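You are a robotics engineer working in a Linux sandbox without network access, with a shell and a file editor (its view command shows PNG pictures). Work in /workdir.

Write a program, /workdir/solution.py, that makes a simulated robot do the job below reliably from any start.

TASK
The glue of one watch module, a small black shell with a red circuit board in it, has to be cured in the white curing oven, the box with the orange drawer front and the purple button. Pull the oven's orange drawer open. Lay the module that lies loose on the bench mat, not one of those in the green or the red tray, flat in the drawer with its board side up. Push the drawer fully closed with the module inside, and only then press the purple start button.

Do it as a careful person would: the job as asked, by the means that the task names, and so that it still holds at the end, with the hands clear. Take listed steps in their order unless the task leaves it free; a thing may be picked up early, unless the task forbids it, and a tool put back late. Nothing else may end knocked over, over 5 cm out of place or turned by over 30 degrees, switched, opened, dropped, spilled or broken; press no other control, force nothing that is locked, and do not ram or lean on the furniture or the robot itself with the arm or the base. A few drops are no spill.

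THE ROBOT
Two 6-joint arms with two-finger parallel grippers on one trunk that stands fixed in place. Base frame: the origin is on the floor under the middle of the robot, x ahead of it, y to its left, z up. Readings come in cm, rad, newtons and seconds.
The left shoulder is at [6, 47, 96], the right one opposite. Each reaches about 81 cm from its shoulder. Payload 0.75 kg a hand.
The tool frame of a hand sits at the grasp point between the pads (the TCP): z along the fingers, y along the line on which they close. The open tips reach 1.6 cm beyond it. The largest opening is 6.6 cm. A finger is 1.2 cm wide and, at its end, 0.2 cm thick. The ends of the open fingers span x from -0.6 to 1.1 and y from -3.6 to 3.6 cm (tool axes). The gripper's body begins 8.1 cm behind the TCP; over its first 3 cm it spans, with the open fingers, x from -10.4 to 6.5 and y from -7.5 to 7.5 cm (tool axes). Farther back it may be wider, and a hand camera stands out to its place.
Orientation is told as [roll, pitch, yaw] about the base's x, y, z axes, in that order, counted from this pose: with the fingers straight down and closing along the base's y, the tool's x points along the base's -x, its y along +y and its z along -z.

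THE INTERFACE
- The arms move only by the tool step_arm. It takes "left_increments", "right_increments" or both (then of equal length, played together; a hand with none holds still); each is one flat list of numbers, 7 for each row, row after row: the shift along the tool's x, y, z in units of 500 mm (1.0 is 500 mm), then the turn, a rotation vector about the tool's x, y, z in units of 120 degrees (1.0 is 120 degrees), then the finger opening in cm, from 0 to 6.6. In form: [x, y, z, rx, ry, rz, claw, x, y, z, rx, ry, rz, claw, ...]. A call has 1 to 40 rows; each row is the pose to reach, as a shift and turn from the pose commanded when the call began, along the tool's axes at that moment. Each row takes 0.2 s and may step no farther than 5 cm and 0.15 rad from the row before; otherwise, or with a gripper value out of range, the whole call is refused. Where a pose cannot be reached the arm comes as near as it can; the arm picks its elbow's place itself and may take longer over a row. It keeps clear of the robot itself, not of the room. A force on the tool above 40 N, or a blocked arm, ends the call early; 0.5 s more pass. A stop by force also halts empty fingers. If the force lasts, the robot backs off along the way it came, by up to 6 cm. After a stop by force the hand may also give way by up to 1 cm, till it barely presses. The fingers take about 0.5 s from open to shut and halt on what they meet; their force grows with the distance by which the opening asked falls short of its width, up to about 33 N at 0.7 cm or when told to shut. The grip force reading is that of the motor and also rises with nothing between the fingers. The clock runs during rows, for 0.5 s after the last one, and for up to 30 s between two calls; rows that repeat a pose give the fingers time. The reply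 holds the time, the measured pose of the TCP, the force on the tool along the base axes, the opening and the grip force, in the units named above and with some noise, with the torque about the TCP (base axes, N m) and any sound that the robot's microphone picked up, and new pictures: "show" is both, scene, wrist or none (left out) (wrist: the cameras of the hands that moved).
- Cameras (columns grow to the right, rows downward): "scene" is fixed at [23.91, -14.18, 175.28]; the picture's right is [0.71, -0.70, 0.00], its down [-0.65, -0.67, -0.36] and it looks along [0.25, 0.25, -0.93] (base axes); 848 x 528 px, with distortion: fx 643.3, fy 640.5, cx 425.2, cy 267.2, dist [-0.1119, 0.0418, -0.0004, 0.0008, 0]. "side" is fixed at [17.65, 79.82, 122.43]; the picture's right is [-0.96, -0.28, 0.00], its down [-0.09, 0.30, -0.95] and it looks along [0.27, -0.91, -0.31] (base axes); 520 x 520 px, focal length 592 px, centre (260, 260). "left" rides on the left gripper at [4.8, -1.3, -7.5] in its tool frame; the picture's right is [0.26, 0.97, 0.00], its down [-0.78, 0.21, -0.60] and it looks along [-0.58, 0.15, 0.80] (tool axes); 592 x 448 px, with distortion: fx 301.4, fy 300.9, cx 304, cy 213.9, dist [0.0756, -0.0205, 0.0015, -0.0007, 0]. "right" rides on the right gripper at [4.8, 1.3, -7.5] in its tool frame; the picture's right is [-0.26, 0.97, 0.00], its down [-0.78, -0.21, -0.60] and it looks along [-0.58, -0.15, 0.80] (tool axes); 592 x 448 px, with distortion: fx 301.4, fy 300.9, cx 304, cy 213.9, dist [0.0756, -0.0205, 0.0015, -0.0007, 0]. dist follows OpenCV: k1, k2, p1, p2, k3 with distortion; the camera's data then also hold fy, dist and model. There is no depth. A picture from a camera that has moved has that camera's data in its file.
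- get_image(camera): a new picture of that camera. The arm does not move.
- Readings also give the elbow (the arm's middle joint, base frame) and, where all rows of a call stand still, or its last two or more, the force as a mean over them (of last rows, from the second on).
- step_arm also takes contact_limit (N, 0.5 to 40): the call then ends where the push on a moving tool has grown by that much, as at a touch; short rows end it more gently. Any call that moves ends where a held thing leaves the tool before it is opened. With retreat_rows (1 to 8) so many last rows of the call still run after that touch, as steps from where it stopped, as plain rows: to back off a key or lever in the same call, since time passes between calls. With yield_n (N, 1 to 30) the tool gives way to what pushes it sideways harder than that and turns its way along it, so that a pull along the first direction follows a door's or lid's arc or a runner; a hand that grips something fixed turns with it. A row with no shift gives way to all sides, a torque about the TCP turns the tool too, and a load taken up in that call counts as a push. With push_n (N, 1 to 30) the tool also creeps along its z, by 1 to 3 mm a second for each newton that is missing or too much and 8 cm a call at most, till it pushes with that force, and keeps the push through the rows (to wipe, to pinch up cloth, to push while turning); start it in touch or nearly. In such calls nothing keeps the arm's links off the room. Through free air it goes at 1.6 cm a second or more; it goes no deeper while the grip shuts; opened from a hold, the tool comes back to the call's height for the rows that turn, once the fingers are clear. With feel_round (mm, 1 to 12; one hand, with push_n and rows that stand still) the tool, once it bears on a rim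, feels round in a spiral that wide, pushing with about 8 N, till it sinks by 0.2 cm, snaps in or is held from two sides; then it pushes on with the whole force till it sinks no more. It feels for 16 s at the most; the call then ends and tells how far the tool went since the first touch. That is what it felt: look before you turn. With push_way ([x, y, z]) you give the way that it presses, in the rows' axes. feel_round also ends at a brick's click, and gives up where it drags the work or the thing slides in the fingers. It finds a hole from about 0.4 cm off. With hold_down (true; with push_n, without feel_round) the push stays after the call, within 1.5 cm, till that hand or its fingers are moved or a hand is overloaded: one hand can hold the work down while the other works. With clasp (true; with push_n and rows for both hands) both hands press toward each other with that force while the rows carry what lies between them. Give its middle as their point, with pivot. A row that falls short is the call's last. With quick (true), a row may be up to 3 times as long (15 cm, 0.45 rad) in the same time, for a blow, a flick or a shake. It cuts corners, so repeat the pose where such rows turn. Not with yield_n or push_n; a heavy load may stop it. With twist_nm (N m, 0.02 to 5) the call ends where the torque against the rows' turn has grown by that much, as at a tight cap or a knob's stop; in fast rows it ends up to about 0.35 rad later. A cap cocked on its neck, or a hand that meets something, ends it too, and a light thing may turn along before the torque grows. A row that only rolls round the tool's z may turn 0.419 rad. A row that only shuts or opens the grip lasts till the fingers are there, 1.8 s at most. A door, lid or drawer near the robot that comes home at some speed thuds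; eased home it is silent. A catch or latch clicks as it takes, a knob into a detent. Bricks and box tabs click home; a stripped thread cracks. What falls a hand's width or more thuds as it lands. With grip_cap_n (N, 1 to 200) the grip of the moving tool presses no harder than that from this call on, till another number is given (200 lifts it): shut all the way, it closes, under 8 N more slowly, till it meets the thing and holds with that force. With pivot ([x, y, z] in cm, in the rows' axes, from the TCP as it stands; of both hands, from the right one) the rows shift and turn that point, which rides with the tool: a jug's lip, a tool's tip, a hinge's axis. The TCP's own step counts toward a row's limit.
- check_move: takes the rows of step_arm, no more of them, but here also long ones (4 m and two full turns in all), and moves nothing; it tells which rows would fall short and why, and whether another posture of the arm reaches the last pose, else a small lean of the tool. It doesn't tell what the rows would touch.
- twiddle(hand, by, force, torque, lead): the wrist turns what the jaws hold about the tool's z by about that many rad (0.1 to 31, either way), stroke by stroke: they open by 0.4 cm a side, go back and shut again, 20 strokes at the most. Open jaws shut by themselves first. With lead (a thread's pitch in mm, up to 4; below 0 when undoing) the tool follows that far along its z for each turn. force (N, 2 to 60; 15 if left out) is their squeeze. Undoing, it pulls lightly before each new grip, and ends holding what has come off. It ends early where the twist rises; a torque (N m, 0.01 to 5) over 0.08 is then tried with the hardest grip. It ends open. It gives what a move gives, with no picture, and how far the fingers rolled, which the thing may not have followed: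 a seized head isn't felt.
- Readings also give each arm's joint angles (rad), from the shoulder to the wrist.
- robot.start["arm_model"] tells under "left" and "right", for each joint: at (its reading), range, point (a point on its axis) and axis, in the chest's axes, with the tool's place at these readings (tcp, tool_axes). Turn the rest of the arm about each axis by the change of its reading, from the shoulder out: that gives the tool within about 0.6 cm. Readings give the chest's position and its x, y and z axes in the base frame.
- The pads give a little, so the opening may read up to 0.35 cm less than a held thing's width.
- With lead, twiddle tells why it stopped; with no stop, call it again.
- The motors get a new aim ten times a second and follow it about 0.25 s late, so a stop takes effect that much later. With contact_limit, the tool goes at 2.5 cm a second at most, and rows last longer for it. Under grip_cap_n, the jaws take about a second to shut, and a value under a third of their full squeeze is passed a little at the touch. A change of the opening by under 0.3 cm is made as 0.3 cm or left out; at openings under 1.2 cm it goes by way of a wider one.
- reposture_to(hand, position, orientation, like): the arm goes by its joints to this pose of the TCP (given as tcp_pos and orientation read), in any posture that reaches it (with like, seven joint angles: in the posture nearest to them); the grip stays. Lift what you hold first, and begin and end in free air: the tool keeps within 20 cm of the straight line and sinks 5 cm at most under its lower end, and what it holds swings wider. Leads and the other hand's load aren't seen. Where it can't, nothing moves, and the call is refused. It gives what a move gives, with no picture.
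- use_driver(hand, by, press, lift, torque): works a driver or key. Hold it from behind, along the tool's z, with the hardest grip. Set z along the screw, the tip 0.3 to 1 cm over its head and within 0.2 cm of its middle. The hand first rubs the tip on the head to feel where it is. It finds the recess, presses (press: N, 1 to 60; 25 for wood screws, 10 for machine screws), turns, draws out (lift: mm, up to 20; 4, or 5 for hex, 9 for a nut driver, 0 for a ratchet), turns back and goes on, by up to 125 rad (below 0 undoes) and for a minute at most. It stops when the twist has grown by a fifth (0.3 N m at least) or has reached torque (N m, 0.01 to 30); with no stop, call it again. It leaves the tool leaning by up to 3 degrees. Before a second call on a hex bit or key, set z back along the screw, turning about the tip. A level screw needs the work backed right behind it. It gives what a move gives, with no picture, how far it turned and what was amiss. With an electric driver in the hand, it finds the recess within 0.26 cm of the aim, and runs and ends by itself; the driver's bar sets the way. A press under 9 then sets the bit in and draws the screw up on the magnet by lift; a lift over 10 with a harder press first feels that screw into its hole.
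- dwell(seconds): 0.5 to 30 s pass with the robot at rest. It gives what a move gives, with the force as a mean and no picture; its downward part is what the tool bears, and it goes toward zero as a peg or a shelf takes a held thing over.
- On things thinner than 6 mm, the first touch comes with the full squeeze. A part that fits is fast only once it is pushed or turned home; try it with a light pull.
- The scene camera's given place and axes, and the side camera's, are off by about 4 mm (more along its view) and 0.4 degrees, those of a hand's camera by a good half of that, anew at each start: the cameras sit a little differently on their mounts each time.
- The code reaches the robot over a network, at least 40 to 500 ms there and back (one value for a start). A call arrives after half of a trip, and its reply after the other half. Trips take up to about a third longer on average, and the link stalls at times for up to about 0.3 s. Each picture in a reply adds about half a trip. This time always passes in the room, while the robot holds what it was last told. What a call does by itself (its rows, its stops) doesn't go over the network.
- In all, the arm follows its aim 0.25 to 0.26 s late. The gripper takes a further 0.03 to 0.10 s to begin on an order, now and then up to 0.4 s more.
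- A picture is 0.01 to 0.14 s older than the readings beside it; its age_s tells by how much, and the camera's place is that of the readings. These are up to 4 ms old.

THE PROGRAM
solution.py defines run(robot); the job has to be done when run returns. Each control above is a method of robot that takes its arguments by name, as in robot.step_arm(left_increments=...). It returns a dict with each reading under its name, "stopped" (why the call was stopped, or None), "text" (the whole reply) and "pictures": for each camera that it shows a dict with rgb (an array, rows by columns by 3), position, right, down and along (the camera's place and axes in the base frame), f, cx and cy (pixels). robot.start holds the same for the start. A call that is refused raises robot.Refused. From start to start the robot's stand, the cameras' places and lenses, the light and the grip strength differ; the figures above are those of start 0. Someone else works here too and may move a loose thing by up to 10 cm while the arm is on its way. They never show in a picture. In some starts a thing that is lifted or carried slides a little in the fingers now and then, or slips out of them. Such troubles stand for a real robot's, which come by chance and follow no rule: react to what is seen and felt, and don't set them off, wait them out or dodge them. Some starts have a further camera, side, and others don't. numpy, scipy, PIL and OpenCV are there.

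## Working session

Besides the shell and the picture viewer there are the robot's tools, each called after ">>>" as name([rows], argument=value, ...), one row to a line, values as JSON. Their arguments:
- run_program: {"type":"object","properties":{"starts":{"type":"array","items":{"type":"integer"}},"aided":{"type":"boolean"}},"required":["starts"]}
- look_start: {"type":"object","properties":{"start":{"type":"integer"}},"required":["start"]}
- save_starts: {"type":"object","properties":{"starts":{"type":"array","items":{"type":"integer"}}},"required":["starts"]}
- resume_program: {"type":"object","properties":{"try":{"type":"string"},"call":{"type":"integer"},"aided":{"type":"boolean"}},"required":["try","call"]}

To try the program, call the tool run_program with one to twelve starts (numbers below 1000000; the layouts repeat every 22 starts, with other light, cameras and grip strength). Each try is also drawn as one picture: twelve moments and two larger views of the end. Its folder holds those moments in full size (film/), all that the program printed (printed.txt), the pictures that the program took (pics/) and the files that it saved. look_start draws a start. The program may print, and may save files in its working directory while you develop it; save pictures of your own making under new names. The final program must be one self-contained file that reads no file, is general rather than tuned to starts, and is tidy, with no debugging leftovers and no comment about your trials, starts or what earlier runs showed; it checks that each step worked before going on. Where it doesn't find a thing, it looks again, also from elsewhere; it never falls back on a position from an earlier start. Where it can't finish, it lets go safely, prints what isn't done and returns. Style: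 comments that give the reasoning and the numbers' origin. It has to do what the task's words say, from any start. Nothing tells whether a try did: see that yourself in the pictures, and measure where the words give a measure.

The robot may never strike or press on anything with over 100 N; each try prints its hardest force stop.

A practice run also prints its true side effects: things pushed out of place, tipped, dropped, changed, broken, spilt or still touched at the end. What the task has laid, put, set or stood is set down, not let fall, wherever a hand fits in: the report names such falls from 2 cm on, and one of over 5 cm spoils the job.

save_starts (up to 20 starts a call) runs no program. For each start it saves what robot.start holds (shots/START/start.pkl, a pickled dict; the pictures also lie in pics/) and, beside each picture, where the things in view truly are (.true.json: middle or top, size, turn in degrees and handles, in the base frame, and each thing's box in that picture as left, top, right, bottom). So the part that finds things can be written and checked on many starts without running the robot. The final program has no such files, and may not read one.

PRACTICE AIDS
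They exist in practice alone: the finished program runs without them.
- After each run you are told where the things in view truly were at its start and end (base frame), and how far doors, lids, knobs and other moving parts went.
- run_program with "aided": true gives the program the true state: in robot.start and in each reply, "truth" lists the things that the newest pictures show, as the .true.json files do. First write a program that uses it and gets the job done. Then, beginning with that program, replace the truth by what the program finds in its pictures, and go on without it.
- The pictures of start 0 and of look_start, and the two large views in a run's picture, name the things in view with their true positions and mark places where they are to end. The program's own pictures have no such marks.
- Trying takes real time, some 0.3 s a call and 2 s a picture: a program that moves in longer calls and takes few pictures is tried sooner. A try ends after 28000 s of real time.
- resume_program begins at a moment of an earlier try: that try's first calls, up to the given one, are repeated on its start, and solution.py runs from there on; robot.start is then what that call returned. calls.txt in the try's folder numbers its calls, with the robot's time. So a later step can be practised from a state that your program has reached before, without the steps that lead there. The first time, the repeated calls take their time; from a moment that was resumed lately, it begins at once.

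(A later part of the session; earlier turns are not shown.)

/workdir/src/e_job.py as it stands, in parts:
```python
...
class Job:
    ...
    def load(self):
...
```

```bash
cd /workdir && cat src/c_vision.py
```

```text
# ---------------------------------------------------------------- pictures

class View:
    """A picture with its camera's lens and pose, and colour maps for finding outlines."""

    def __init__(self, picture):
        self.rgb = np.asarray(picture["rgb"], np.float32)
        self.position = np.array(picture["position"], float)
        self.axes = np.array([picture["right"], picture["down"], picture["along"]], float).T
        self.focal = np.array([picture["f"], picture.get("fy", picture["f"])])
        self.centre = np.array([picture["cx"], picture["cy"]])
        self.dist = np.array(picture.get("dist", np.zeros(5)), float)
        self.hidden = np.zeros(self.rgb.shape[:2], np.uint8)

        smooth = cv2.GaussianBlur(self.rgb, (0, 0), 0.7)
        red, green, blue = smooth.transpose(2, 0, 1)
        hue, sat, value = cv2.cvtColor(smooth / 255, cv2.COLOR_RGB2HSV).transpose(2, 0, 1)
        grey = smooth.mean(axis=2)
        # Per colour: a linear measure that falls at such a thing's edge (linear, so that blur
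        # does not shift the edge), and a lenient test for the colour, which lets casts pass.
        self.level = {"orange": red - blue, "purple": (red + blue) / 2 - green,
                      "white": np.minimum(red, blue), "dark": -grey,
                      "board": 2 * red - green,         # level across the red and the parts on it
                      "finger": red - 1.4 * green}      # a lit finger is as bright as the mat, but not green
        tests = {"orange": (hue > 14) & (hue < 52) & (sat > 0.45) & (value > 0.1),
                 "purple": (hue > 245) & (hue < 305) & (sat > 0.2) & (value > 0.25),
                 "white": (sat < 0.3) & (value > 0.3), "dark": grey < 190,
                 "board": self.level["board"] > 100, "finger": green < 170}
        self.mask = {name: test.astype(np.float32) for name, test in tests.items()}

    def carried(self, position, axes):
        """This view with its camera taken along by a frame that stands at the given pose."""
        view = copy.copy(self)
        view.position, view.axes = position + axes @ self.position, axes @ self.axes
        return view

    def local(self, points):
        return (points - self.position) @ self.axes

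    def pixels(self, local):
        """Pixels of points given in the camera's own axes (OpenCV's lens model)."""
        k1, k2, p1, p2 = self.dist[:4]
        depth = np.maximum(local[..., 2], 0.3)
        x, y = local[..., 0] / depth, local[..., 1] / depth
        r2 = np.minimum(x * x + y * y, 2.0)         # the polynomial only holds inside the picture
        radial = 1 + k1 * r2 + k2 * r2 * r2
        bent = np.stack([x * radial + 2 * p1 * x * y + p2 * (r2 + 2 * x * x),
                         y * radial + p1 * (r2 + 2 * y * y) + 2 * p2 * x * y], axis=-1)
        return bent * self.focal + self.centre

    def project(self, points):
        return self.pixels(self.local(points))

    def at_height(self, pixel, z):
        lens = np.array([[self.focal[0], 0, self.centre[0]], [0, self.focal[1], self.centre[1]], [0, 0, 1]])
        flat = cv2.undistortPoints(np.array([[pixel]], float), lens, self.dist)[0, 0]
        ray = self.axes @ np.r_[flat, 1.0]
        return self.position + ray * (z - self.position[2]) / ray[2]

    def shows(self, pixels, margin=0):
        size = np.array(self.hidden.shape[::-1])
        inside = ((pixels >= margin) & (pixels <= size - 1 - margin)).all(axis=-1)
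        return inside & (lookup(self.hidden, pixels) == 0)

    def flatten(self, pose, xs, ys, z):
        """The picture as seen from above on a plane of a thing's frame, and where it is valid."""
        x, y = np.meshgrid(xs, ys)
        pixels = self.project(place(pose, np.stack([x, y, np.full_like(x, z)], axis=-1))).astype(np.float32)
        return cv2.remap(self.rgb, pixels, None, cv2.INTER_LINEAR), self.shows(pixels)


def lookup(image, pixels):
    """Nearest pixel's value, or the border's for points outside."""
    index = np.clip(np.round(pixels), 0, np.array(image.shape[::-1]) - 1).astype(int)
    return image[index[..., 1], index[..., 0]]


def behind(corners, spots):
    """Which spots a box hides; all in camera axes, the corners in the order that box() gives."""
    to_box = np.linalg.inv((corners[[4, 2, 1]] - corners[0]).T)
    eye = to_box @ -corners[0]
    way = (spots - corners[0]) @ to_box.T - eye + 1e-12
    low, high = -eye / way, (1 - eye) / way
    enter, leave = np.minimum(low, high).max(axis=1), np.maximum(low, high).min(axis=1)
    return (enter < leave) & (enter < 0.995) & (leave > 0)


class Outline:
    """A model made of convex parts, fitted to the edges of a picture.

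    parts: (colour, points, keep) each; keep(a, b) tells whether the edge between two corners may
    be used. arrange(x) gives all the parts' points in camera axes for the parameters x, and after
    them the corners of any boxes that may hide edges.
    """

    def __init__(self, view, parts, arrange, spacing):
        self.view, self.parts, self.arrange, self.spacing = view, parts, arrange, spacing
        self.first = np.cumsum([0] + [len(points) for _, points, _ in parts])

    def sample(self, x):
        """Points along each part's silhouette: part, two corners, share between them, outward normal."""
        local, rows = self.arrange(x), []
        for number, (_, points, keep) in enumerate(self.parts):
            own = local[self.first[number]:self.first[number + 1]]
            middle = own.mean(axis=0)
            facing = own @ Rotation.align_vectors([UP], [middle])[0].as_matrix().T
            if facing[:, 2].min() < 0.5 or middle[2] < 1:
                continue
            hull = cv2.convexHull((facing[:, :2] / facing[:, 2:]).astype(np.float32), returnPoints=False)[:, 0]
            for a, b in zip(hull, np.roll(hull, -1)):
                if keep and not keep(points[a], points[b]):
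                    continue
                length = np.linalg.norm(points[a] - points[b])
                count = max(1, int(length / self.spacing))
                share = (np.arange(count) + 0.5) / count
                if count > 6:                       # corners are rounded off
                    share = share[2:-2]
                spots = own[a] + share[:, None] * (own[b] - own[a])
                pixels = self.view.pixels(spots)
                along = self.view.pixels(spots + 1e-3 * (own[b] - own[a])) - pixels
                normal = along[:, ::-1] * [1, -1] / (np.linalg.norm(along, axis=1, keepdims=True) + 1e-12)
                normal *= np.sign(((pixels - self.view.pixels(middle)) * normal).sum(axis=1, keepdims=True))
                ends = np.tile([number, self.first[number] + a, self.first[number] + b], (len(share), 1))
                clear = spots[:, 2] > 1
                for corners in local[self.first[-1]:].reshape(-1, 8, 3):
                    clear &= ~behind(corners, spots)
                rows.append(np.c_[ends, share, normal][clear])
        return np.concatenate(rows) if rows else np.zeros((0, 6))

    def pixels(self, x, samples):
        local = self.arrange(x)
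        a, b = local[samples[:, 1].astype(int)], local[samples[:, 2].astype(int)]
        return self.view.pixels(a + samples[:, 3:4] * (b - a))

    def edges(self, x, reach):
        """Visible samples, and for each the strongest fitting edge within reach px (nan: none)."""
        samples = self.sample(x)
        samples = samples[self.view.shows(self.pixels(x, samples), margin=5)]
        start, found = self.pixels(x, samples), np.full((len(samples), 2), np.nan)
        steps = np.arange(-reach - 3, reach + 3.01, 0.5)
        for number, (colour, _, _) in enumerate(self.parts):
            own = np.nonzero(samples[:, 0] == number)[0]
            line = start[own, None] + steps[:, None] * samples[own, None, 4:6]
            level = map_coordinates(self.view.level[colour], [line[..., 1], line[..., 0]], order=1, mode="nearest")
            coloured = lookup(self.view.mask[colour], line) > 0
            fall = (level[:, :-4] - level[:, 4:])[:, 4:-4]      # over 2 px
            fits = coloured[:, 1:-11] & self.view.shows(line[:, 6:-6])
            if colour in ("orange", "purple"):
                fits &= ~coloured[:, 12:]
            best = np.clip(np.argmax(fall * fits, axis=1), 1, fall.shape[1] - 2)
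            before, peak, after = (fall[np.arange(len(own)), best + d] for d in (-1, 0, 1))
            good = fits[np.arange(len(own)), best] & (peak > 8) & (peak >= np.maximum(before, after))
            offset = steps[6 + best] + 0.25 * (before - after) / np.minimum(before - 2 * peak + after, -1e-6)
            found[own[good]] = (start[own] + offset[:, None] * samples[own, 4:6])[good]
        return samples, found

    def misses(self, x, samples, found):
        return ((self.pixels(x, samples) - found) * samples[:, 4:6]).sum(axis=1)

    def fit(self, x, expected, spread, reaches):
        """Parameters that fit the edges and stay near the expected ones, with two counts per part:
        samples in sight, and samples that lie within 1.2 px of an edge."""
        for reach in reaches:
            samples, found = self.edges(x, reach)
            have = ~np.isnan(found[:, 0])
            weight = np.ones(have.sum())
            for _ in range(3):                      # reweighting makes stray edges count for little
                x = least_squares(lambda v: np.r_[weight * self.misses(v, samples[have], found[have]),
                                                  (v - expected) / spread], x, x_scale=spread, max_nfev=3).x
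                weight = 1 / np.hypot(1, self.misses(x, samples[have], found[have]) / max(0.5, reach / 4))
        part = samples[:, 0].astype(int)
        close = np.abs(self.misses(x, samples[have], found[have])) < 1.2
        return x, np.bincount(part, minlength=len(self.parts)), np.bincount(part[have][close], minlength=len(self.parts))


# ---------------------------------------------------------------- the oven in pictures

def oven_outline(view, to_camera):
    """The drawer's front, the button, the display and the lid. The last parameter is how far the
    drawer stands out; to_camera(x, points) takes points from the oven's frame to the camera's."""
    button = np.r_[circle(*BUTTON[:2], 11.47, 0.99), circle(*BUTTON[:2], 12.25, 0.99)]
    bar = np.r_[circle(0, 0, -2.4, BAR_RADIUS), circle(0, 0, 2.4, BAR_RADIUS)][:, [0, 2, 1]] + HANDLE
    parts = [("orange", FRONT, None), ("purple", button, None), ("dark", DISPLAY, None),
             ("white", LID, lambda a, b: max(a[2], b[2]) > 10),     # the lid's foot has no contrast
             ("dark", bar, lambda a, b: a[1] != b[1])]              # the bar's ends bend away
    shapes = [part[1] for part in parts] + [BODY, FRONT, PAN]
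    points = np.concatenate(shapes)
    slides = np.outer(np.repeat([1, 0, 0, 0, 1, 0, 1, 1], [len(shape) for shape in shapes]), [-1, 0, 0])
    return Outline(view, parts, lambda x: to_camera(x, points + x[-1] * slides), 0.3)


def find_oven(view):
    """The oven's pose from a picture that shows its lid, or None."""
    lid = box(np.linspace(1.5, 15.5, 6), np.linspace(-8, 8, 6), [11])
    lid = lid[(np.abs(lid[:, 0] - 10.5) > 2) & (np.abs(lid[:, 0] - 4.5) > 2)]
    dark = np.r_[box([9.5, 11.6], [-3.3, 0, 3.3], [11]), np.tile(DIAL, (4, 1))]
    grey = -view.level["dark"]
    count, _, stats, middles = cv2.connectedComponentsWithStats(view.mask["purple"].astype(np.uint8))
    guesses = []
    # Each purple spot may be the button: turn the lid about it till white and dark fall right.
    for spot in sorted(range(1, count), key=lambda i: -stats[i, cv2.CC_STAT_AREA])[:8]:
        top = view.at_height(middles[spot], BENCH_GUESS + 12)
        for yaw in np.radians(np.arange(-60, 61, 3)):       # the front must face the robot
            pose = np.r_[top - turn(yaw * UP) @ [BUTTON[0], BUTTON[1], 12], yaw]
            bright = lookup(view.level["white"], view.project(place(pose, lid))).mean()
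            guesses.append((bright - lookup(grey, view.project(place(pose, dark))).mean(), pose))
    if not guesses:
        return None
    pose = max(guesses, key=lambda guess: guess[0])[1]
    outline = oven_outline(view, lambda x, points: view.local(place(x[:4], points)))
    x = np.r_[pose, 0.0]
    x, seen, close = outline.fit(x, x, np.array([2, 2, 1, 0.2, 0.1]), (4, 3, 2, 2))
    return x[:4] if close[1] >= 5 and close.sum() >= max(100, 0.4 * seen.sum()) else None


def fit_hand(view, reading, oven, expected, spread):
    """The error of a hand's reading (shift, turn) and the drawer's opening, from a picture of the
    oven by that hand's camera (given in tool axes); None where the oven does not fit."""
    def to_camera(x, points):
        position, axes = moved(reading, x[:6])
        return view.local((place(oven, points) - position) @ axes)

    outline = oven_outline(view, to_camera)
    # The edges may lie too far off for the fit to catch them, so first try turns of the hand on a
    # grid and keep the one that puts orange and purple just inside their outlines.
    samples = outline.sample(expected)
    samples = samples[samples[:, 0] < 2]
    if len(samples) == 0:
        return None
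    colours = [cv2.GaussianBlur(view.mask[name] * (view.hidden == 0), (0, 0), 3) for name in ("orange", "purple")]

    def likeness(x):
        pixels, normals = outline.pixels(x, samples), samples[:, 4:6]
        orange, purple = (lookup(mask, pixels - 3 * normals) - lookup(mask, pixels + 3 * normals) for mask in colours)
        return np.where(samples[:, 0] == 0, orange, 2 * purple).sum()

    steps = 0.025 * np.arange(-round(spread[3] / 0.01), round(spread[3] / 0.01) + 1)
    x = max((expected + np.r_[0, 0, 0, step, 0] for step in box(steps, steps, steps)), key=likeness)
    x, seen, close = outline.fit(x, expected, spread, (14, 10, 6, 4, 2, 2))
    return x if close.sum() >= max(45, 0.5 * seen.sum()) else None


def fit_mount(view, opening):
    """How far a hand's camera sits from its stated place, from the fingertips' outlines; or None."""
    parts = [("finger", finger_end(side, opening), lambda a, b: max(a[2], b[2]) > 1) for side in (-1, 1)]
    points = np.concatenate([part[1] for part in parts])
    outline = Outline(view, parts, lambda x: view.local(points - x), 0.1)
    x, seen, close = outline.fit(np.zeros(3), np.zeros(3), np.full(3, 0.3), (24, 16, 10, 5, 3, 2))
    return x if (close >= 0.6 * seen).all() else None


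# ---------------------------------------------------------------- the module in pictures

def module_picture(yaw, ground, scale):
    """A sketch of the module from above, turned by yaw, on the given ground colour."""
    fine, half = 3, int(4.6 / scale)
    sketch = np.full(((2 * half + 1) * fine, (2 * half + 1) * fine, 3), ground, np.float32)
    shapes = [((25, 25, 25), shell_points()), ((205, 95, 105), BOARD),
              ((50, 50, 55), circle(*MOTOR[:2], 0, MOTOR[2])), ((235, 235, 235), box(*BATTERY, [0])),
              ((235, 215, 90), box([2.2, 2.8], BATTERY[1], [0]))]
    for colour, points in shapes:
        corners = (place(np.r_[0, 0, 0, yaw], points)[:, :2] / scale + half + 0.5) * fine
        cv2.fillConvexPoly(sketch, cv2.convexHull(corners.astype(np.int32)), colour)
    return cv2.GaussianBlur(cv2.resize(sketch, None, fx=1 / fine, fy=1 / fine, interpolation=cv2.INTER_AREA), (0, 0), 0.6)


def module_candidates(view, middle, radius):
    """Places within radius of middle (a point on the ground) that look like a module with its board
    up, best first: (likeness, pose, colour of the ground round it)."""
    scale = 0.2
    span = np.arange(-radius - 5, radius + 5, scale)
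    flat, valid = view.flatten(np.r_[middle, 0], span, span, 0.6)
    if valid.sum() < 2000:
        return []
    ground = np.median(flat[valid], axis=0)
    flat[~valid] = ground
    # Brightness, red against green, and yellow. Glare whitens the board, so none will do alone.
    mix = np.array([[0.3, 0.4, 0.3], [1.3, -1.3, 0], [0.5, 0.5, -1]], np.float32).T
    yaws = np.radians(np.arange(0, 360, 10))
    scores = np.array([cv2.matchTemplate(flat @ mix, module_picture(yaw, ground, scale) @ mix, cv2.TM_CCOEFF_NORMED)
                       for yaw in yaws])
    best, half, found = scores.max(axis=0), (len(span) - scores.shape[1]) // 2, []
    for _ in range(8):
        row, column = np.unravel_index(np.argmax(best), best.shape)
        if best[row, column] < 0.5:
            break
        patch = flat[row:row + 2 * half + 1, column:column + 2 * half + 1]
        board = patch[half - 5:half + 6, half - 5:half + 6].mean(axis=(0, 1))
        around = np.median(patch.reshape(-1, 3), axis=0)
        if board[0] - board[1] > max(around[0] - around[1], -25) + 20:
            shift = [span[column + half], span[row + half], 0]
            found.append((best[row, column], np.r_[middle + shift, yaws[scores[:, row, column].argmax()]], around))
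        cv2.circle(best, (int(column), int(row)), int(3 / scale), 0, -1)
    return found


def fit_module(view, pose, height_spread):
    """The module's pose refined on the board's outline (its size gives the distance), or None."""
    outline = Outline(view, [("board", BOARD, None)], lambda x: view.local(place(x, BOARD)), 0.1)
    pixel = np.linalg.norm(pose[:3] - view.position) / view.focal[0]
    reaches = [max(2, round(cm / pixel)) for cm in (0.35, 0.25, 0.12, 0.05)]
    pose, seen, close = outline.fit(pose, pose, np.array([1, 1, height_spread, 0.3]), reaches)
    return pose if seen[0] >= 40 and close[0] >= 0.55 * seen[0] else None
```

```bash
cd /workdir && cat src/d_arm.py src/e_job.py src/z_dev.py
```

```text
# ---------------------------------------------------------------- the arms

WIDE = 6.6
# Friction keeps each joint behind its aim, by about this much (rad) when it last moved down or up.
# Measured on small moves and taken a little short, so that corrections do not overshoot.
LAG_LOW = np.array([-3.5, -25, -10, -4, -4, -3]) / 1000
LAG_HIGH = np.array([3, 10, 4.5, 4, 5, 3]) / 1000


class Hand:
    """An arm with its gripper and camera. Poses are true ones: the reading plus its known error."""

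    def __init__(self, robot, side):
        self.robot, self.side = robot, side
        model = robot.start["arm_model"][side]
        self.joints = [j for j, axis in enumerate(model["axis"]) if np.any(axis)]
        self.model = {key: np.array(model[key], float)[self.joints] for key in ("at", "range", "point", "axis")}
        self.tool = np.array(model["tcp"], float), np.array(model["tool_axes"], float).T
        self.chest = np.array(robot.start["chest position"], float), np.array(robot.start["chest axes"], float).T
        self.error = np.zeros(6)
        self.mount = None
        self.opening = WIDE
        self.read(robot.start)
        self.aim = self.reading

    def read(self, reply):
        axes = Rotation.from_euler("xyz", reply[self.side + "_orientation"]).as_matrix() @ tool_axes(0, 0)
        self.reading = np.array(reply[self.side + "_tcp_pos"], float), axes
        self.angles = np.array(reply[self.side + "_joint angles"], float)[self.joints]
        self.width = reply[self.side + "_grip_width"]
        self.reply = reply

    @property
    def pose(self):
        return moved(self.reading, self.error)

    def kinematics(self, angles):
        """The tool's pose at these joint angles, and its Jacobian."""
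        (origin, frame), points, axes = self.chest, [], []
        for point, axis, change in zip(self.model["point"], self.model["axis"], angles - self.model["at"]):
            points.append(origin + frame @ point)
            axes.append(frame @ axis)
            frame = frame @ turn(axis * change)
            origin = points[-1] - frame @ point
        tcp = origin + frame @ self.tool[0]
        return (tcp, frame @ self.tool[1]), np.c_[np.cross(axes, tcp - points), axes].T

    def solve(self, reading, angles):
        """Joint angles and Jacobian for a reading, by Newton's method from nearby angles."""
        for _ in range(30):
            now, jacobian = self.kinematics(angles)
            step = np.linalg.solve(jacobian, gap(now, reading))
            if np.abs(step).max() < 1e-5:
                return angles, jacobian
            angles = np.clip(angles + np.clip(step, -0.2, 0.2), *self.model["range"].T)
        raise Unfinished(f"the {self.side} arm cannot reach {np.round(reading[0])}")

    def plan(self, poses, pace=3.0):
        """Aims that take the hand through the poses: each leads by the lag that friction will cause."""
        angles, jacobian = self.solve(self.reading, self.angles)
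        lag = np.clip(np.linalg.solve(jacobian, gap(self.reading, self.aim)), LAG_LOW, LAG_HIGH)
        aims, last = [], self.reading
        for pose in poses:
            for last in between(last, moved(pose, -self.error), pace, 0.12):
                ahead, jacobian = self.solve(last, angles)
                # The lead swings over within a few mrad of a joint's travel, not for mere noise.
                lag, angles = np.clip(lag + 10 * (ahead - angles), LAG_LOW, LAG_HIGH), ahead
                aims.append(moved(last, jacobian @ lag))
        return aims

    def send(self, aims, hold=0, **options):
        """Command the aims and hold the last for some rows; False if a call was stopped."""
        rows = []
        for aim in aims:
            rows += between(rows[-1] if rows else self.aim, aim, 4.8, 0.145)
        rows += rows[-1:] * hold
        for first in range(0, len(rows), 40):
            part, axes = rows[first:first + 40], self.aim[1]
            steps = np.array([gap(self.aim, row) for row in part])
            numbers = np.c_[steps[:, :3] @ axes / 50, steps[:, 3:] @ axes / np.radians(120), [self.opening] * len(part)]
            self.read(self.robot.step_arm(**{self.side + "_increments": numbers.ravel().tolist()}, **options))
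            if self.reply["stopped"]:
                self.aim = self.reading             # a stop resets the command to where the tool is
                return False
            self.aim = part[-1]
        return True

    def go(self, *poses, pace=3.0, within=None):
        """Move through free air, and if asked correct till the last pose is met within so many cm."""
        for attempt in range(5):
            if not self.send(self.plan(poses[-1:] if attempt else poses, pace)):
                return False
            # Count a lag beyond the usual as friction too, so that the next move makes up for it.
            jacobian = self.solve(self.reading, self.angles)[1]
            lag = np.clip(np.linalg.solve(jacobian, gap(self.reading, self.aim)), LAG_LOW, LAG_HIGH)
            self.aim = moved(self.reading, jacobian @ lag)
            if within is None or np.linalg.norm(self.pose[0] - poses[-1][0]) < within:
                break
        return True

    def reaches(self, *poses):
        try:
            return bool(self.plan(poses))
        except Unfinished:
            return False

    def feel(self, way, step, most, give):
        """Go on along a direction in small steps till the hand has fallen behind by give cm, which
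        is how a touch shows (the force reading is mostly friction). Tells whether it did."""
        start = self.reading[0]
        for gone in np.arange(step, most + step / 2, step):
            if not self.send([shifted(self.aim, way * step)]) or gone - (self.reading[0] - start) @ way > give:
                return True
        return False

    def grip(self, opening, force=200):
        self.opening = opening
        return self.send([self.aim], grip_cap_n=force)

    def look(self):
        """A new picture, its camera in tool axes, with the fingers marked as hiding what is behind."""
        self.send([self.aim], hold=2, show="wrist")     # the wrist creeps for a second after a move
        position, axes = self.reading
        view = View(self.reply["pictures"][self.side]).carried(-position @ axes, axes.T)
        if self.mount is None and self.opening == WIDE:
            self.mount = fit_mount(view, self.width)
        if self.mount is not None:
            view.position = view.position + self.mount
        for side in (-1, 1):
            end = finger_end(side, self.width)
            for points in (end, np.r_[end[4:], finger_base(side, self.width)]):
                local = view.local(points)
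                corners = local[:, :2] / np.maximum(local[:, 2:], 0.3) * view.focal + view.centre
                cv2.fillConvexPoly(view.hidden, cv2.convexHull(corners.astype(np.int32)), 1)
        view.hidden = cv2.dilate(view.hidden, np.ones((11, 11) if self.mount is not None else (31, 31), np.uint8))
        return view


# ---------------------------------------------------------------- the job

LEAN = np.radians(18)
TIP = np.array([0.3, 0.0, 1.6])
GRIP_POINT = np.array([1.15, 0.0, 0.3])


class Job:
    def __init__(self, robot):
        self.robot = robot
        self.left, self.right = Hand(robot, "left"), Hand(robot, "right")
        self.oven = None
        self.drawer = 0.0

    def at(self, point, axes, tool_point=(0, 0, 0)):
        """The pose that puts a point of the tool at a point of the oven's frame."""
        axes = turn(self.oven[3] * UP) @ axes
        return place(self.oven, point) - axes @ tool_point, axes

    def inward(self):
        return turn(self.oven[3] * UP)[:, 0]

    def scene(self):
        return View(self.robot.get_image(camera="scene")["pictures"]["scene"])

    def sight(self, hand, shift=0.6, twist=0.025, slide=0.05):
        view = hand.look()
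        x = fit_hand(view, hand.reading, self.oven, np.r_[hand.error, self.drawer], np.repeat([shift, twist, slide], [3, 3, 1]))
        if x is None:
            return False
        hand.error, self.drawer = x[:6], x[6]
        self.view = view.carried(*hand.pose)
        return True

    def survey(self, hand):
        hand.opening = WIDE
        hand.go(self.at([-17, 0, 17], tool_axes(0, 0.25)))
        if not self.sight(hand, 1.0, 0.05, 0.6):
            raise Unfinished("the hand camera does not find the oven")

    def begin(self):
        self.oven = find_oven(View(self.robot.start["pictures"]["scene"]))
        self.right.go(shifted(self.right.pose, np.array([-3, -25, 0])))
        self.survey(self.left)

    def open_drawer(self):
        hand = self.left
        axes = turn(-0.26 * np.array([1, 0, 1]) / np.sqrt(2)) @ tool_axes(0, np.pi / 4) @ turn(np.pi / 2 * UP)
        bar = HANDLE - [self.drawer, 0, 0]
        hand.opening = 2.6
        for back in (9, 4):
            hand.go(self.at(bar, axes, [0.3, 0, back]))
            self.sight(hand)
        hand.go(self.at(bar, axes, [0.3, 0, 2.3]), pace=1, within=0.5)
        hand.go(self.at(bar, axes, [0.3, 0, 0.3]), pace=1, within=0.3)
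        hand.grip(0)
        start = hand.pose
        hand.send(hand.plan([shifted(start, -self.inward() * (TRAVEL - self.drawer - 1))], 1.0))
        self.drawer += (start[0] - hand.pose[0]) @ self.inward()
        self.sight(hand, slide=0.5)
        hand.send(between(hand.aim, shifted(hand.aim, -self.inward() * (TRAVEL - 0.2 - self.drawer)), 0.4, 1))
        self.drawer = TRAVEL
        hand.go(hand.pose)
        hand.grip(2.6)
        hand.go(shifted(hand.pose, -6 * hand.pose[1][:, 2]), pace=1.5)
        self.survey(hand)

    def over_module(self, module, height):
        axes = tool_axes(module[3], LEAN)
        return place(module, GRIP_POINT + [-0.6 * max(height - 2, 0), 0, height]) - axes @ TIP, axes

    def see_module(self, near, radius):
        hand = self.left
        view = hand.look().carried(*hand.pose)
        for _, pose, _ in module_candidates(view, near, radius):
            fitted = fit_module(view, pose, 1.0)
            if fitted is not None:
                return fitted
        raise Unfinished("no module")

    def load(self):
        hand = self.left
        spot = np.array([-7.0, 3.3, TRAY[2] + GRIP_POINT[2]])
        axes = tool_axes(0, LEAN)
        found = module_candidates(self.view, place(self.oven, [-10, 15, 0]), 25)
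        drawer_error = hand.error
        module = found[0][1]
        hand.go(self.over_module(module, 11))
        self.sight(hand)
        for height in (4, 1.8):
            module = self.see_module(module[:3], 12)
            hand.go(self.over_module(module, height))
        module = self.see_module(module[:3], 4)
        hand.go(self.over_module(module, 0), pace=0.8, within=0.17)
        self.see_module(module[:3], 3)
        hand.grip(0, 15)
        hand.look()
        hand.go(shifted(hand.pose, 3.2 * UP), pace=1, within=0.3)
        hand.look()
        hand.error = drawer_error
        hand.go(self.at(spot + [0, 13, 2], axes, TIP), pace=2, within=0.3)
        hand.look()
        hand.go(self.at(spot + 2 * UP, axes, TIP), pace=1.5, within=0.2)
        hand.go(self.at(spot + 0.5 * UP, axes, TIP), pace=0.5)
        hand.feel(-UP, 0.2, 1.6, 0.3)
        hand.look()
        self.robot.get_image(camera='side')
        hand.go(hand.pose)
        hand.grip(4.6)
        hand.go(shifted(hand.pose, 3 * UP), pace=1)
        hand.opening = WIDE
        hand.go(self.at(spot + [-1.5, 0, 8], axes, TIP))
        self.see_module(place(self.oven, spot - [0, 0, GRIP_POINT[2]]), 6)

    def close_drawer(self):
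        hand = self.left
        axes = tool_axes(0, np.pi / 4)
        spot = np.array([FRONT[0, 0], 5.8, 4.8])
        tip = [-0.2, 0, 1.6]
        hand.opening = 0
        hand.go(self.at(spot + [-self.drawer - 3, 0, 7], axes, tip))
        hand.go(self.at(spot - [self.drawer + 2, 0, 0], axes, tip), within=0.3)
        hand.send(hand.plan([self.at(spot - [1.5, 0, 0], axes, tip)], 0.8))
        hand.feel(self.inward(), 0.3, 5, 0.8)
        hand.go(shifted(hand.pose, -4 * self.inward()))
        self.drawer = 0.0
        self.survey(hand)

    def press(self):
        self.left.go(self.at([-22, 30, 25], tool_axes(0, 0.2)))
        hand = self.right
        self.survey(hand)
        way = unplace(self.oven, place(self.oven, BUTTON)) - unplace(self.oven, hand.chest[0] + hand.model["point"][1])
        heading = np.arctan2(way[1], way[0])
        ahead = np.array([np.cos(heading), np.sin(heading), 0])
        tip = [0.8, 0, 1.6]
        for lean in np.radians(np.arange(20, 61, 5)):
            axes = tool_axes(heading, lean)
            if hand.reaches(self.at(BUTTON + 3 * ahead + 3 * UP, axes, tip)):
                break
        for back, up in ((9, 5), (2, 3)):
            hand.go(self.at(BUTTON - back * ahead + up * UP, axes, tip))
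            self.sight(hand)
        hand.grip(0, 15)
        hand.go(self.at(BUTTON + 2 * UP, axes, tip), within=0.15)
        hand.go(self.at(BUTTON + 0.5 * UP, axes, tip), pace=0.5)
        hand.look()
        hand.feel(-UP, 0.3, 5, 2.5)
        hand.look()
        hand.go(shifted(hand.pose, 3 * UP))
        self.scene()
        self.survey(hand)
        self.robot.dwell(seconds=4)
        self.survey(hand)


def run(robot):
    job = Job(robot)
    try:
        job.begin()
        job.open_drawer()
        job.load()
        job.close_drawer()
        job.press()
    except Unfinished as trouble:
        print("Not done:", trouble)


# ======== DEV ONLY ========
import pickle as _pk, sys as _sys, re as _re
np.set_printoptions(precision=2, suppress=True, linewidth=250)
_LOG = []; _TXT = []; _ST = {"n": 0}
def _say(*a): _TXT.append(" ".join(str(x) for x in a))
class _Proxy:
    def __init__(s, r): s._r = r; s.start = r.start; s.Refused = r.Refused
    def __getattr__(s, name):
        def call(**kw):
            r = getattr(s._r, name)(**kw); _ST["n"] += 1
            f = _sys._getframe(1); chain = []
            while f and f.f_code.co_name != "run": chain.append(f.f_code.co_name + ":" + str(f.f_lineno) if "Job" in f.f_code.co_qualname else f.f_code.co_name); f = f.f_back
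            chain = [c for c in chain[::-1] if c != "send"]
            side = "right" if "right_increments" in kw or kw.get("camera") == "right" else "left"
            _LOG.append(dict({k: v for k, v in r.items() if k != "pictures"}, n=_ST["n"], chain=chain, call=name, kw=kw, side=side))
            if name != "get_image":
                snd = [l for l in r["text"].split("\n") if _re.search("sound|hear|click|thud|beep", l, _re.I)]
                _say(_ST["n"], "/".join(chain), side[0], r["clock"], np.array(r[side + "_tcp_pos"]), "F", np.array(r[side + "_wrist_force"]).round(0), "w", r[side + "_grip_width"], r[side + "_grasp_force"], (r["stopped"] or "")[:110], *snd)
            else: _say(_ST["n"], "/".join(chain), "picture", kw["camera"])
            return r
        return call
def _wrap(name, show):
    f = globals()[name]
    def g(*a, **k):
        r = f(*a, **k); _say("   ", name, show(r, *a)); return r
    globals()[name] = g
_deg = lambda p: np.r_[p[:3], np.degrees(p[3])]
_wrap("find_oven", lambda r, *a: r if r is None else _deg(r))
_wrap("fit_mount", lambda r, *a: r)
def _fh(r, view, reading, oven, expected, spread):
    _LOG.append(dict(fit="hand", n=_ST["n"], x=r, reading=reading, oven=oven, expected=expected, spread=spread, cam=(view.position, view.axes)))
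    return r if r is None else f"e {r[:3]} E {np.degrees(r[3:6])} op {r[6]:.2f} {_ST['cnt']}"
_wrap("fit_hand", _fh)
def _mc(r, view, middle, radius):
    _LOG.append(dict(fit="cand", n=_ST["n"], x=r, middle=middle, radius=radius, cam=(view.position, view.axes)))
    return " | ".join(f"{c[0]:.2f} {_deg(c[1]).round(1)}" for c in r)
_wrap("module_candidates", _mc)
def _fm(r, view, pose, *a):
    _LOG.append(dict(fit="module", n=_ST["n"], x=r, pose=pose, cam=(view.position, view.axes)))
    return f"{r if r is None else _deg(r)} {_ST['cnt']}"
_wrap("fit_module", _fm)
_go0 = Hand.go
def _go(s, *p, **k):
    r = _go0(s, *p, **k); g = gap(s.pose, p[-1]); _TXT[-1] += f" miss {g[:3]} {np.degrees(g[3:]).round(1)}"; return r
_go.__code__ = _go.__code__.replace(co_name="send")
Hand.go = _go
_fit0 = Outline.fit
def _fit(s, *a, **k):
    r = _fit0(s, *a, **k); _ST["cnt"] = f"{r[2]}/{r[1]}"; return r
Outline.fit = _fit
_run0 = run
def run(robot):
    try: _run0(_Proxy(robot))
    finally:
        _pk.dump(_LOG, open("log.pkl", "wb")); open("trace.txt", "w").write("\n".join(_TXT) + "\n")
```

```bash
cd /workdir && cat vload.py last.py; ls; ls runs; ls runs/010; cat runs/010/trace.txt | head -100
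```

```text
import glob
exec(''.join(open(f).read() for f in sorted(glob.glob('/workdir/src/[a-y]_*.py'))))
from dev import load,loadpic,sheet,pickle,json,Image
np.set_printoptions(precision=2,suppress=True,linewidth=200)
def draw(o,x,reach=2,zoom=1):
    im=cv2.resize(o.view.rgb.astype(np.uint8),None,fx=zoom,fy=zoom,interpolation=cv2.INTER_CUBIC);S,H=o.edges(x,reach);r=o.misses(x,S,H)
    for u,h,e in zip(o.pixels(x,S),H,r):
        if np.isnan(e): cv2.circle(im,tuple(((u+.5)*zoom).astype(int).tolist()),1,(0,0,255),-1)
        else: cv2.circle(im,tuple(((h+.5)*zoom).astype(int).tolist()),1,(0,255,0) if abs(e)<1.2 else (255,0,0),-1)
    return im
import glob
def runlog(run):
    log=pickle.load(open(f'/workdir/runs/{run}/log.pkl','rb'))
    pics=[f for f in sorted(glob.glob(f'/workdir/runs/{run}/pics/*.png')) if '/000_' not in f]
    calls=[r for r in log if 'call' in r and (r['call']=='get_image' or r['kw'].get('show'))]
    return log,{r['n']:f for r,f in zip(calls,pics)}
def logview(rec,pics):
    v=View(loadpic(pics[rec['n']]));v.position,v.axes=rec['cam'];return v
from dev import *;import glob,sys
F=sorted(glob.glob(f'runs/{sys.argv[1]}/pics/*.png'));F=[f for f in F if '/000_' not in f]
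F=eval('F['+sys.argv[2]+']') if ':' in sys.argv[2] else [F[int(i)] for i in sys.argv[2].split(',')]
print([f.split('/')[-1] for f in F]);sheet(F,min(3,len(F)),'pics/a.png',(592,448))
build.sh
clear.py
clear2.py
dev.py
dims.py
fit0.pkl
kin.py
lag.py
last.py
pics
rect1.py
runs
shots
show_truth.py
solution.py
src
start0
t1.py
t2.py
t3.py
t4.py
t_fing.py
t_k.py
t_scene.py
vis0.py
vload.py
xlib.py
003_start0
004_start0
005_start1
005_start2
006_start0
007_start0
008_start0
009_start0
010_start0ls: cannot access 'runs/010': No such file or directory
cat: runs/010/trace.txt: No such file or directory
```

```bash
cd /workdir && ls runs/010_start0; cat runs/010_start0/trace.txt | cut -c1-220; cat runs/010_start0/calls.txt | tail -5
```

```text
calls.txt
film
film.png
log.pkl
pics
printed.txt
solution.py
trace.txt
    find_oven [59.19  3.54 74.03  0.11]
1 begin:606/go r 2.6 [ 23.63 -36.73 113.55] F [9. 6. 7.] w 6.6 0.1  miss [ 0.13  0.42 -0.36] [-1.   0.8 -0. ]
2 begin:607/survey:600/go l 5.1 [42.18  3.53 91.09] F [-14.  18.  -2.] w 6.6 0.1  miss [ 0.01 -0.03 -0.06] [-0.1 -0.2 -0.3]
3 begin:607/survey:601/sight:590/look l 6.4 [42.29  3.49 91.06] F [-12.  16.  -1.] w 6.6 0.1 
    fit_mount [-0.08  0.1   0.17]
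    fit_hand e [-0.41  0.09 -0.93] E [ 1.73 -2.14 -4.94] op 0.11 [140  20  52 165  12]/[143  20  52 175  24]
4 open_drawer:615/go l 10.6 [50.08  5.33 85.77] F [ 10. -15.  -7.] w 2.6 0.0  miss [-0.1   0.13  0.4 ] [0.  0.  0.3]
5 open_drawer:616/sight:590/look l 11.9 [50.08  5.35 85.79] F [  9. -13.  -8.] w 2.6 0.2 
    fit_hand e [-0.86 -0.2  -0.78] E [ 3.73 -1.78 -5.43] op 0.12 [66 15 33 42 12]/[81 17 52 64 24]
6 open_drawer:615/go l 13.3 [53.97  4.25 83.13] F [-12.  12.   5.] w 2.6 0.0  miss [-0.13  0.22 -0.53] [0.6 0.4 0.4]
7 open_drawer:616/sight:590/look l 14.7 [54.07  4.16 83.17] F [-13.  11.   5.] w 2.6 0.0 
    fit_hand e [-0.92 -0.48 -0.88] E [ 4.64 -2.29 -4.51] op 0.11 [60  0  7 32 12]/[63  0 39 44 24]
8 open_drawer:617/go l 16.0 [55.12  4.07 81.63] F [-12.  11.   6.] w 2.6 0.1  miss [-0.05  0.24 -0.09] [ 0.4 -0.   0.3]
9 open_drawer:618/go l 17.3 [56.5   3.58 80.28] F [-14.  14.   6.] w 2.6 0.0  miss [-0.06  0.22 -0.11] [ 0.4 -0.1 -0. ]
10 open_drawer:619/grip l 18.4 [56.5   3.55 80.07] F [-11.  12.   4.] w 0.7 32.9 
11 open_drawer:621 l 21.5 [45.62  3.62 80.14] F [ 11. -12.  -8.] w 0.68 32.9 
12 open_drawer:623/sight:590/look l 22.8 [45.57  3.61 80.13] F [ 10. -10.  -9.] w 0.68 33.2 
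    fit_hand e [-0.39 -0.81 -1.15] E [ 4.38 -2.66 -4.57] op 10.68 [35  8  0 13  0]/[35 12  0 13  7]
13 open_drawer:624 l 24.9 [44.17  3.63 80.13] F [ 18. -18. -14.] w 0.68 32.9 
14 open_drawer:626/go l 25.9 [44.18  3.63 80.13] F [  6.  -6. -10.] w 0.68 33.4  miss [-0.01  0.    0.  ] [ 0.  -0.1  0.2]
15 open_drawer:627/grip l 27.1 [44.16  3.59 80.14] F [ 4. -5. -8.] w 2.57 0.0 
16 open_drawer:628/go l 28.8 [40.12  5.05 84.15] F [  8. -12.  -9.] w 2.57 0.0  miss [-0.11  0.12  0.02] [0.1 0.4 0.3]
17 open_drawer:629/survey:600/go l 32.6 [42.57  4.36 92.29] F [-14.  18.  -3.] w 6.58 0.1  miss [ 0.01 -0.05 -0.11] [-0.1 -0.3  0.1]
18 open_drawer:629/survey:601/sight:590/look l 33.9 [42.56  4.33 92.32] F [-14.  17.  -3.] w 6.58 0.2 
    fit_hand e [-0.4   0.19 -0.99] E [ 1.56 -2.4  -4.98] op 12.63 [136  20  52 148   0]/[146  20  52 150  24]
    module_candidates 0.64 [ 46.4  23.5  74.  280. ]
19 load:651/go l 38.0 [45.8  27.7  88.11] F [ 2. -1.  4.] w 6.58 0.0  miss [ 0.19  0.02 -0.17] [ 0.8 -0.3 -0.5]
20 load:652/sight:590/look l 39.3 [45.76 27.73 88.07] F [ 0. -1.  4.] w 6.58 0.0 
    fit_hand e [-0.66  0.47 -1.16] E [ 2.23 -2.23 -5.25] op 12.60 [108  20   0  49  24]/[146  20  17  58  24]
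21 load:654/see_module:637/look l 40.9 [45.7  27.76 88.02] F [ 0. -1.  4.] w 6.58 0.0 
    module_candidates 0.79 [ 46.6  23.5  74.  270. ]
    fit_module [ 46.49  23.61  74.16 270.45] [78]/[98]
22 load:655/go l 42.5 [46.85 23.57 80.97] F [-12.   6.   5.] w 6.58 0.1  miss [ 0.3  -0.17  0.26] [ 0.1 -0.7  0.2]
23 load:654/see_module:637/look l 43.8 [46.93 23.49 80.9 ] F [-12.   6.   5.] w 6.58 0.1 
    module_candidates 0.75 [ 46.5  23.6  74.2 270. ]
    fit_module [ 46.56  23.42  73.97 270.7 ] [77]/[98]
24 load:655/go l 45.0 [47.21 21.84 78.71] F [-13.   7.   6.] w 6.58 0.1  miss [0.02 0.17 0.13] [ 0.3 -0.  -0.3]
25 load:656/see_module:637/look l 46.4 [47.28 21.79 78.68] F [-11.   6.   3.] w 6.58 0.1 
    module_candidates 0.78 [ 46.6  23.4  74.  270. ]
    fit_module [ 46.58  23.45  74.02 270.7 ] [78]/[98]
26 load:657/go l 47.9 [47.26 21.77 77.09] F [ 2. -0.  7.] w 6.58 0.4 
27 load:657/go l 48.9 [47.14 22.   77.06] F [-5.  0.  2.] w 6.58 0.4  miss [0.11 0.04 0.03] [-0.2 -0.4 -0.1]
28 load:658/see_module:637/look l 50.3 [47.14 22.01 77.06] F [ 2. -3.  2.] w 6.55 0.1 
    module_candidates 0.78 [ 46.6  23.5  74.  270. ]
    fit_module [ 46.57  23.4   74.07 270.68] [64]/[98]
29 load:659/grip l 53.2 [47.14 22.07 77.04] F [-6.  2.  2.] w 3.2 12.6 
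30 load:660/look l 54.6 [47.15 22.07 77.04] F [-4.  2.  2.] w 3.2 12.6 
31 load:661/go l 56.3 [47.28 22.07 79.86] F [-1.  0. -9.] w 3.2 12.6 
32 load:661/go l 57.2 [47.49 21.98 80.55] F [16. -6. -6.] w 3.2 12.5 
33 load:661/go l 58.1 [46.97 22.14 80.23] F [ 9. -3. -1.] w 3.2 12.4  miss [ 0.18 -0.07  0.01] [ 0.  -0.1 -0.1]
34 load:662/look l 59.5 [46.92 22.14 80.2 ] F [ 6. -4. -2.] w 3.2 12.2 
35 load:664/go l 63.0 [52.25 19.71 80.48] F [-15.  11.   3.] w 3.2 12.8 
36 load:664/go l 64.0 [52.17 19.67 79.99] F [-14.   8.   4.] w 3.2 12.6  miss [ 0.18 -0.04  0.15] [-0.5 -0.2  0. ]
37 load:665/look l 65.3 [52.29 19.6  80.01] F [-14.   9.   3.] w 3.2 12.5 
38 load:666/go l 68.0 [52.37  6.91 79.8 ] F [-20.  21.   1.] w 3.2 12.1 
39 load:666/go l 69.1 [52.41  6.54 80.11] F [-18.  18.   0.] w 3.2 12.6  miss [-0.03  0.09  0.03] [ 0.3 -0.2 -0.1]
40 load:667/go l 70.4 [52.47  6.49 78.62] F [ 5. -4.  5.] w 3.2 12.4  miss [-0.09  0.14  0.02] [ 0.3  0.2 -0.2]
41 load:668/feel l 71.3 [52.45  6.47 78.49] F [ 2. -2.  4.] w 3.2 12.2 
42 load:668/feel l 72.2 [52.46  6.47 78.3 ] F [ 0. -0.  4.] w 3.2 12.5 
43 load:668/feel l 73.2 [52.42  6.48 78.15] F [-13.  14.   6.] w 3.2 13.0 
44 load:668/feel l 74.1 [52.44  6.46 78.15] F [-12.  12.   7.] w 3.2 13.1 
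45 load:669/look l 75.5 [52.46  6.45 78.14] F [-11.  10.   7.] w 3.2 13.1 
46 load:670 picture side
47 load:671/go l 76.8 [52.47  6.44 78.14] F [-8. 10.  7.] w 3.2 13.2  miss [-0.01  0.01  0.  ] [0. 0. 0.]
48 load:672/grip l 78.0 [52.65  6.53 78.14] F [-9. 12.  6.] w 4.58 0.1 
49 load:673/go l 79.5 [52.55  6.45 80.24] F [-1.  2. -9.] w 4.6 0.1  miss [0.1  0.08 0.9 ] [-0.7 -0.6  0.1]
50 load:675/go l 80.8 [50.89  6.55 86.72] F [ 22. -21.  -2.] w 6.58 0.1  miss [-0.01  0.08 -0.58] [ 0.2  0.2 -0.1]
51 load:676/see_module:637/look l 82.2 [50.79  6.65 86.68] F [ 10. -10.  -3.] w 6.58 0.1 
    module_candidates 
47 76.8 s step_arm
48 78.0 s step_arm
49 79.5 s step_arm
50 80.8 s step_arm
51 82.2 s step_arm
```

```bash
cd /workdir && cat dev.py kin.py clear2.py
```

```text
import json,pickle,numpy as np,cv2
from scipy.spatial.transform import Rotation as Rot
from PIL import Image
def load(i):
    s=pickle.load(open(f'/workdir/shots/{i}/start.pkl','rb'))
    tr={c:{t['name']:t for t in json.load(open(f'/workdir/shots/{i}/pics/000_{c}.true.json'))['things']} for c in s['pictures']}
    return s,tr
def loadpic(path):
    p=json.load(open(path[:-4]+'.json'))
    p={k:(np.array(v,float) if isinstance(v,list) else v) for k,v in p.items()}
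    p['rgb']=np.array(Image.open(path).convert('RGB'));return p
def KD(p):
    return np.array([[p['f'],0,p['cx']],[0,p.get('fy',p['f']),p['cy']],[0,0,1.]]),np.array(p.get('dist',np.zeros(5)),float)
def camR(p): return np.array([p['right'],p['down'],p['along']]).T
def proj(p,X):
    K,D=KD(p);Y=(np.atleast_2d(X)-p['position'])@camR(p)
    return cv2.projectPoints(Y,np.zeros(3),np.zeros(3),K,D)[0][:,0]
def rays(p,uv):
    K,D=KD(p);n=cv2.undistortPoints(np.array(uv,float).reshape(-1,1,2),K,D)[:,0]
    d=np.c_[n,np.ones(len(n))]@camR(p).T;return d/np.linalg.norm(d,axis=1)[:,None]
def onz(p,uv,z):
    d=rays(p,uv);return p['position']+d*((z-p['position'][2])/d[:,2])[:,None]
def sheet(ims,cols,path,size=None):
    ims=[Image.fromarray(i) if isinstance(i,np.ndarray) else (Image.open(i) if isinstance(i,str) else i) for i in ims]
    if size: ims=[i.resize(size,Image.LANCZOS) for i in ims]
    w=max(i.width for i in ims);h=max(i.height for i in ims)
    o=Image.new('RGB',(w*cols,h*((len(ims)+cols-1)//cols)))
    for j,i in enumerate(ims): o.paste(i,((j%cols)*w,(j//cols)*h))
    o.save(path)
import numpy as np
from scipy.spatial.transform import Rotation as Rot
from scipy.optimize import least_squares
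def axes(az,tilt,roll=0):
    a,t=np.radians([az,tilt]);u=np.array([np.cos(a),np.sin(a),0]);k=np.array([0,0,1.])
    z=np.sin(t)*u-np.cos(t)*k;x=-np.cos(t)*u-np.sin(t)*k
    return np.c_[x,np.cross(z,x),z]@Rot.from_euler('z',roll,degrees=True).as_matrix()
def fk(m,q):
    p=np.array(m['tcp'],float);R=np.array(m['tool_axes']).T
    for j in range(6,-1,-1):
        a=np.array(m['axis'][j])
        if not a.any(): continue
        r=Rot.from_rotvec(a/np.linalg.norm(a)*(q[j]-m['at'][j])).as_matrix();c=np.array(m['point'][j])
        p=c+r@(p-c);R=r@R
    return p+[0,0,96],R
def ik(m,p,R,q0=None):
    idx=[0,1,3,4,5,6];rg=np.array(m['range'])[idx]
    def full(x): q=np.zeros(7);q[idx]=x;return q
    def f(x):
        a,b=fk(m,full(x));return np.r_[a-p,20*Rot.from_matrix(b@R.T).as_rotvec()]
    r=least_squares(f,np.array(m['at'] if q0 is None else q0)[idx],bounds=(rg[:,0],rg[:,1]))
    return full(r.x),np.linalg.norm(r.fun)
from kin import *
np.set_printoptions(precision=1,suppress=True)
def box(x,y,z): return np.array([[a,b,c] for a in x for b in y for c in z],float)
def dense(P,n=9):
    t=np.linspace(0,1,n)[:,None,None,None];return (P[None,:,None]*t+P[None,None]*(1-t)).reshape(-1,3)
def grip(w):
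    G=[]
    for s in(-1,1):
        G.append(dense(np.r_[box([-.2,.8],[s*(w/2+.25)],[1.6]),box([-2,1.8],[s*(w/2+2.4)],[-3.2])]))
        G.append(dense(np.r_[box([-2,2.5],[s*(w/2+2.4)],[-3.2]),box([-2.7,2.7],[s*(w/2+2.8)],[-5]),box([-2,2],[s*(w/2+2.8)],[-7.2])],5))
    G.append(dense(np.r_[box([-1.6,1.6],[-7.5,7.5],[-7.1]),box([-3.3,3.3],[-2,2],[-7.5])]))
    G.append(dense(box([4.3,6.5],[-2.3,-.3],[-6.8,-8.8]),5))
    G.append(dense(np.r_[box([-9.4],[-2.1,2.1],[-8.7]),box([-11],[-2.1,2.1],[-11.8]),box([-5.7],[-2.1,2.1],[-10.7]),box([-3],[-2.1,2.1],[-9])]))
    G=np.unique((np.concatenate(G)/.3).round()*.3,axis=0);return G
def dist(P,lo,hi):
    d=np.maximum(lo-P,P-hi);return (np.linalg.norm(np.maximum(d,0),axis=-1)+np.minimum(d.max(-1),0)).min(-1)
G=grip(4.4)
if __name__=='__main__':
 for roll in(0,180):
  for az in(-90,-75,-60,-45,-30,-20,-10,0):
   out=f'roll {roll} az {az}: '
   for tilt in(5,9,13,17,22,27):
    R=axes(az,tilt,roll);P=(G-[.3,0,1.6])@R.T+[0,0,1.45];best=(-9,)
    u=np.array([np.cos(np.radians(az)),np.sin(np.radians(az))]);v=np.array([-u[1],u[0]])
    M=np.array([a*u+b*v for a,b in[(-3,-1.65),(-3,1.65),(3.1,-.9),(3.1,.9),(-1.6,2.9),(0,2.9),(0,-2.9)]])
    for x in np.arange(-10,-3,.3):
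      for y in np.arange(2,4.6,.5):
        m=M+[x,y];mm=min(m[:,0].min()+11.4,-1-m[:,0].max(),6.8-m[:,1].max())
        if mm<.2: continue
        d=np.linalg.norm(np.array([x+59.5,y+3,76.45])-R@[.3,0,21.6]-[6,47,96])
        if d>57.6: continue
        Q=P+[x,y,0];c=min(dist(Q,np.array([0,-9.45,0]),np.array([20,9.45,11])),dist(Q,np.array([-13.2,-8.7,0]),np.array([-12.6,8.7,7.7])),dist(Q,np.array([3.2,3.7,0]),np.array([5.8,6.3,13])))
        if c>best[0]:best=(c,x,y)
    out+=f' t{tilt} {np.array(best)}'
   print(out)
```

View /workdir/start0/pics/000_scene.png

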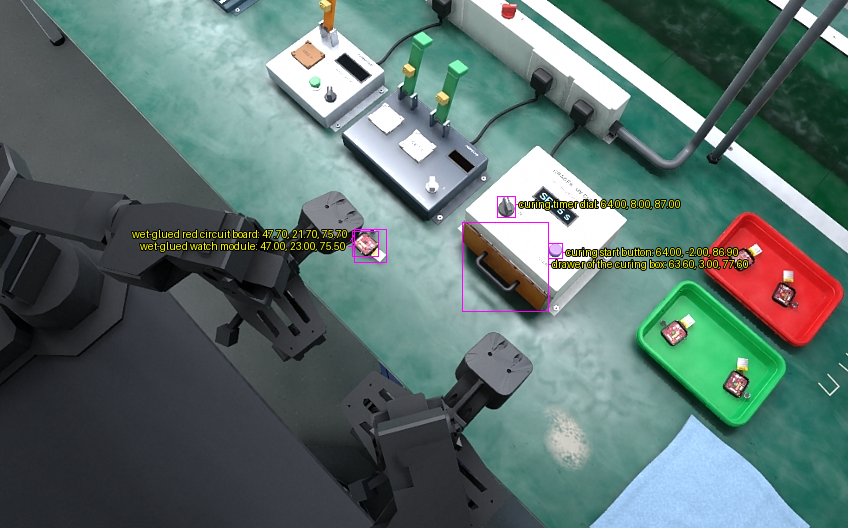

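```bash
cd /workdir && cat runs/010_start0/printed.txt; python - <<'E'
import json
t=json.load(open('shots/0/pics/000_scene.true.json'))
for x in t['things']: print(json.dumps(x)[:330])
E
```

```text
Not done: no module
{"name": "drawer of the curing box", "centre": [63.6, 3.0, 77.6], "handles": [[56.2, 3.0, 80.0]], "moves": "slides", "axis": [-1.0, 0.0, 0.0], "now": 0.0, "shut_open": [0.0, 12.5], "box": [462, 222, 548, 311]}
{"name": "wet-glued watch module", "centre": [47.0, 23.0, 75.5], "size": [3.9, 3.3, 0.9], "yaw": -90.0, "tilt": 0, "foot_top_z": [75.0, 75.9], "box": [352, 231, 378, 256]}
{"name": "curing start button", "centre": [64.0, -2.0, 86.9], "handles": [[64.0, -2.0, 87.3]], "moves": "slides", "axis": [0.0, 0.0, -1.0], "now": -0.0, "shut_open": [0.0, 0.4], "box": [548, 243, 562, 258]}
{"name": "wet-glued red circuit board", "centre": [47.7, 21.7, 75.7], "size": [5.8, 4.1, 1.0], "yaw": -90.0, "tilt": 0, "foot_top_z": [75.2, 76.2], "box": [354, 229, 386, 262]}
{"name": "curing timer dial", "centre": [64.0, 8.0, 87.0], "handles": [[64.0, 8.0, 87.5]], "moves": "turns", "axis": [0.0, 0.0, -1.0], "pivot": [64.0, 8.0, 86.0], "now": 0.0, "shut_open": [0.0, 120.0], "box": [497, 196, 515, 217]}
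```

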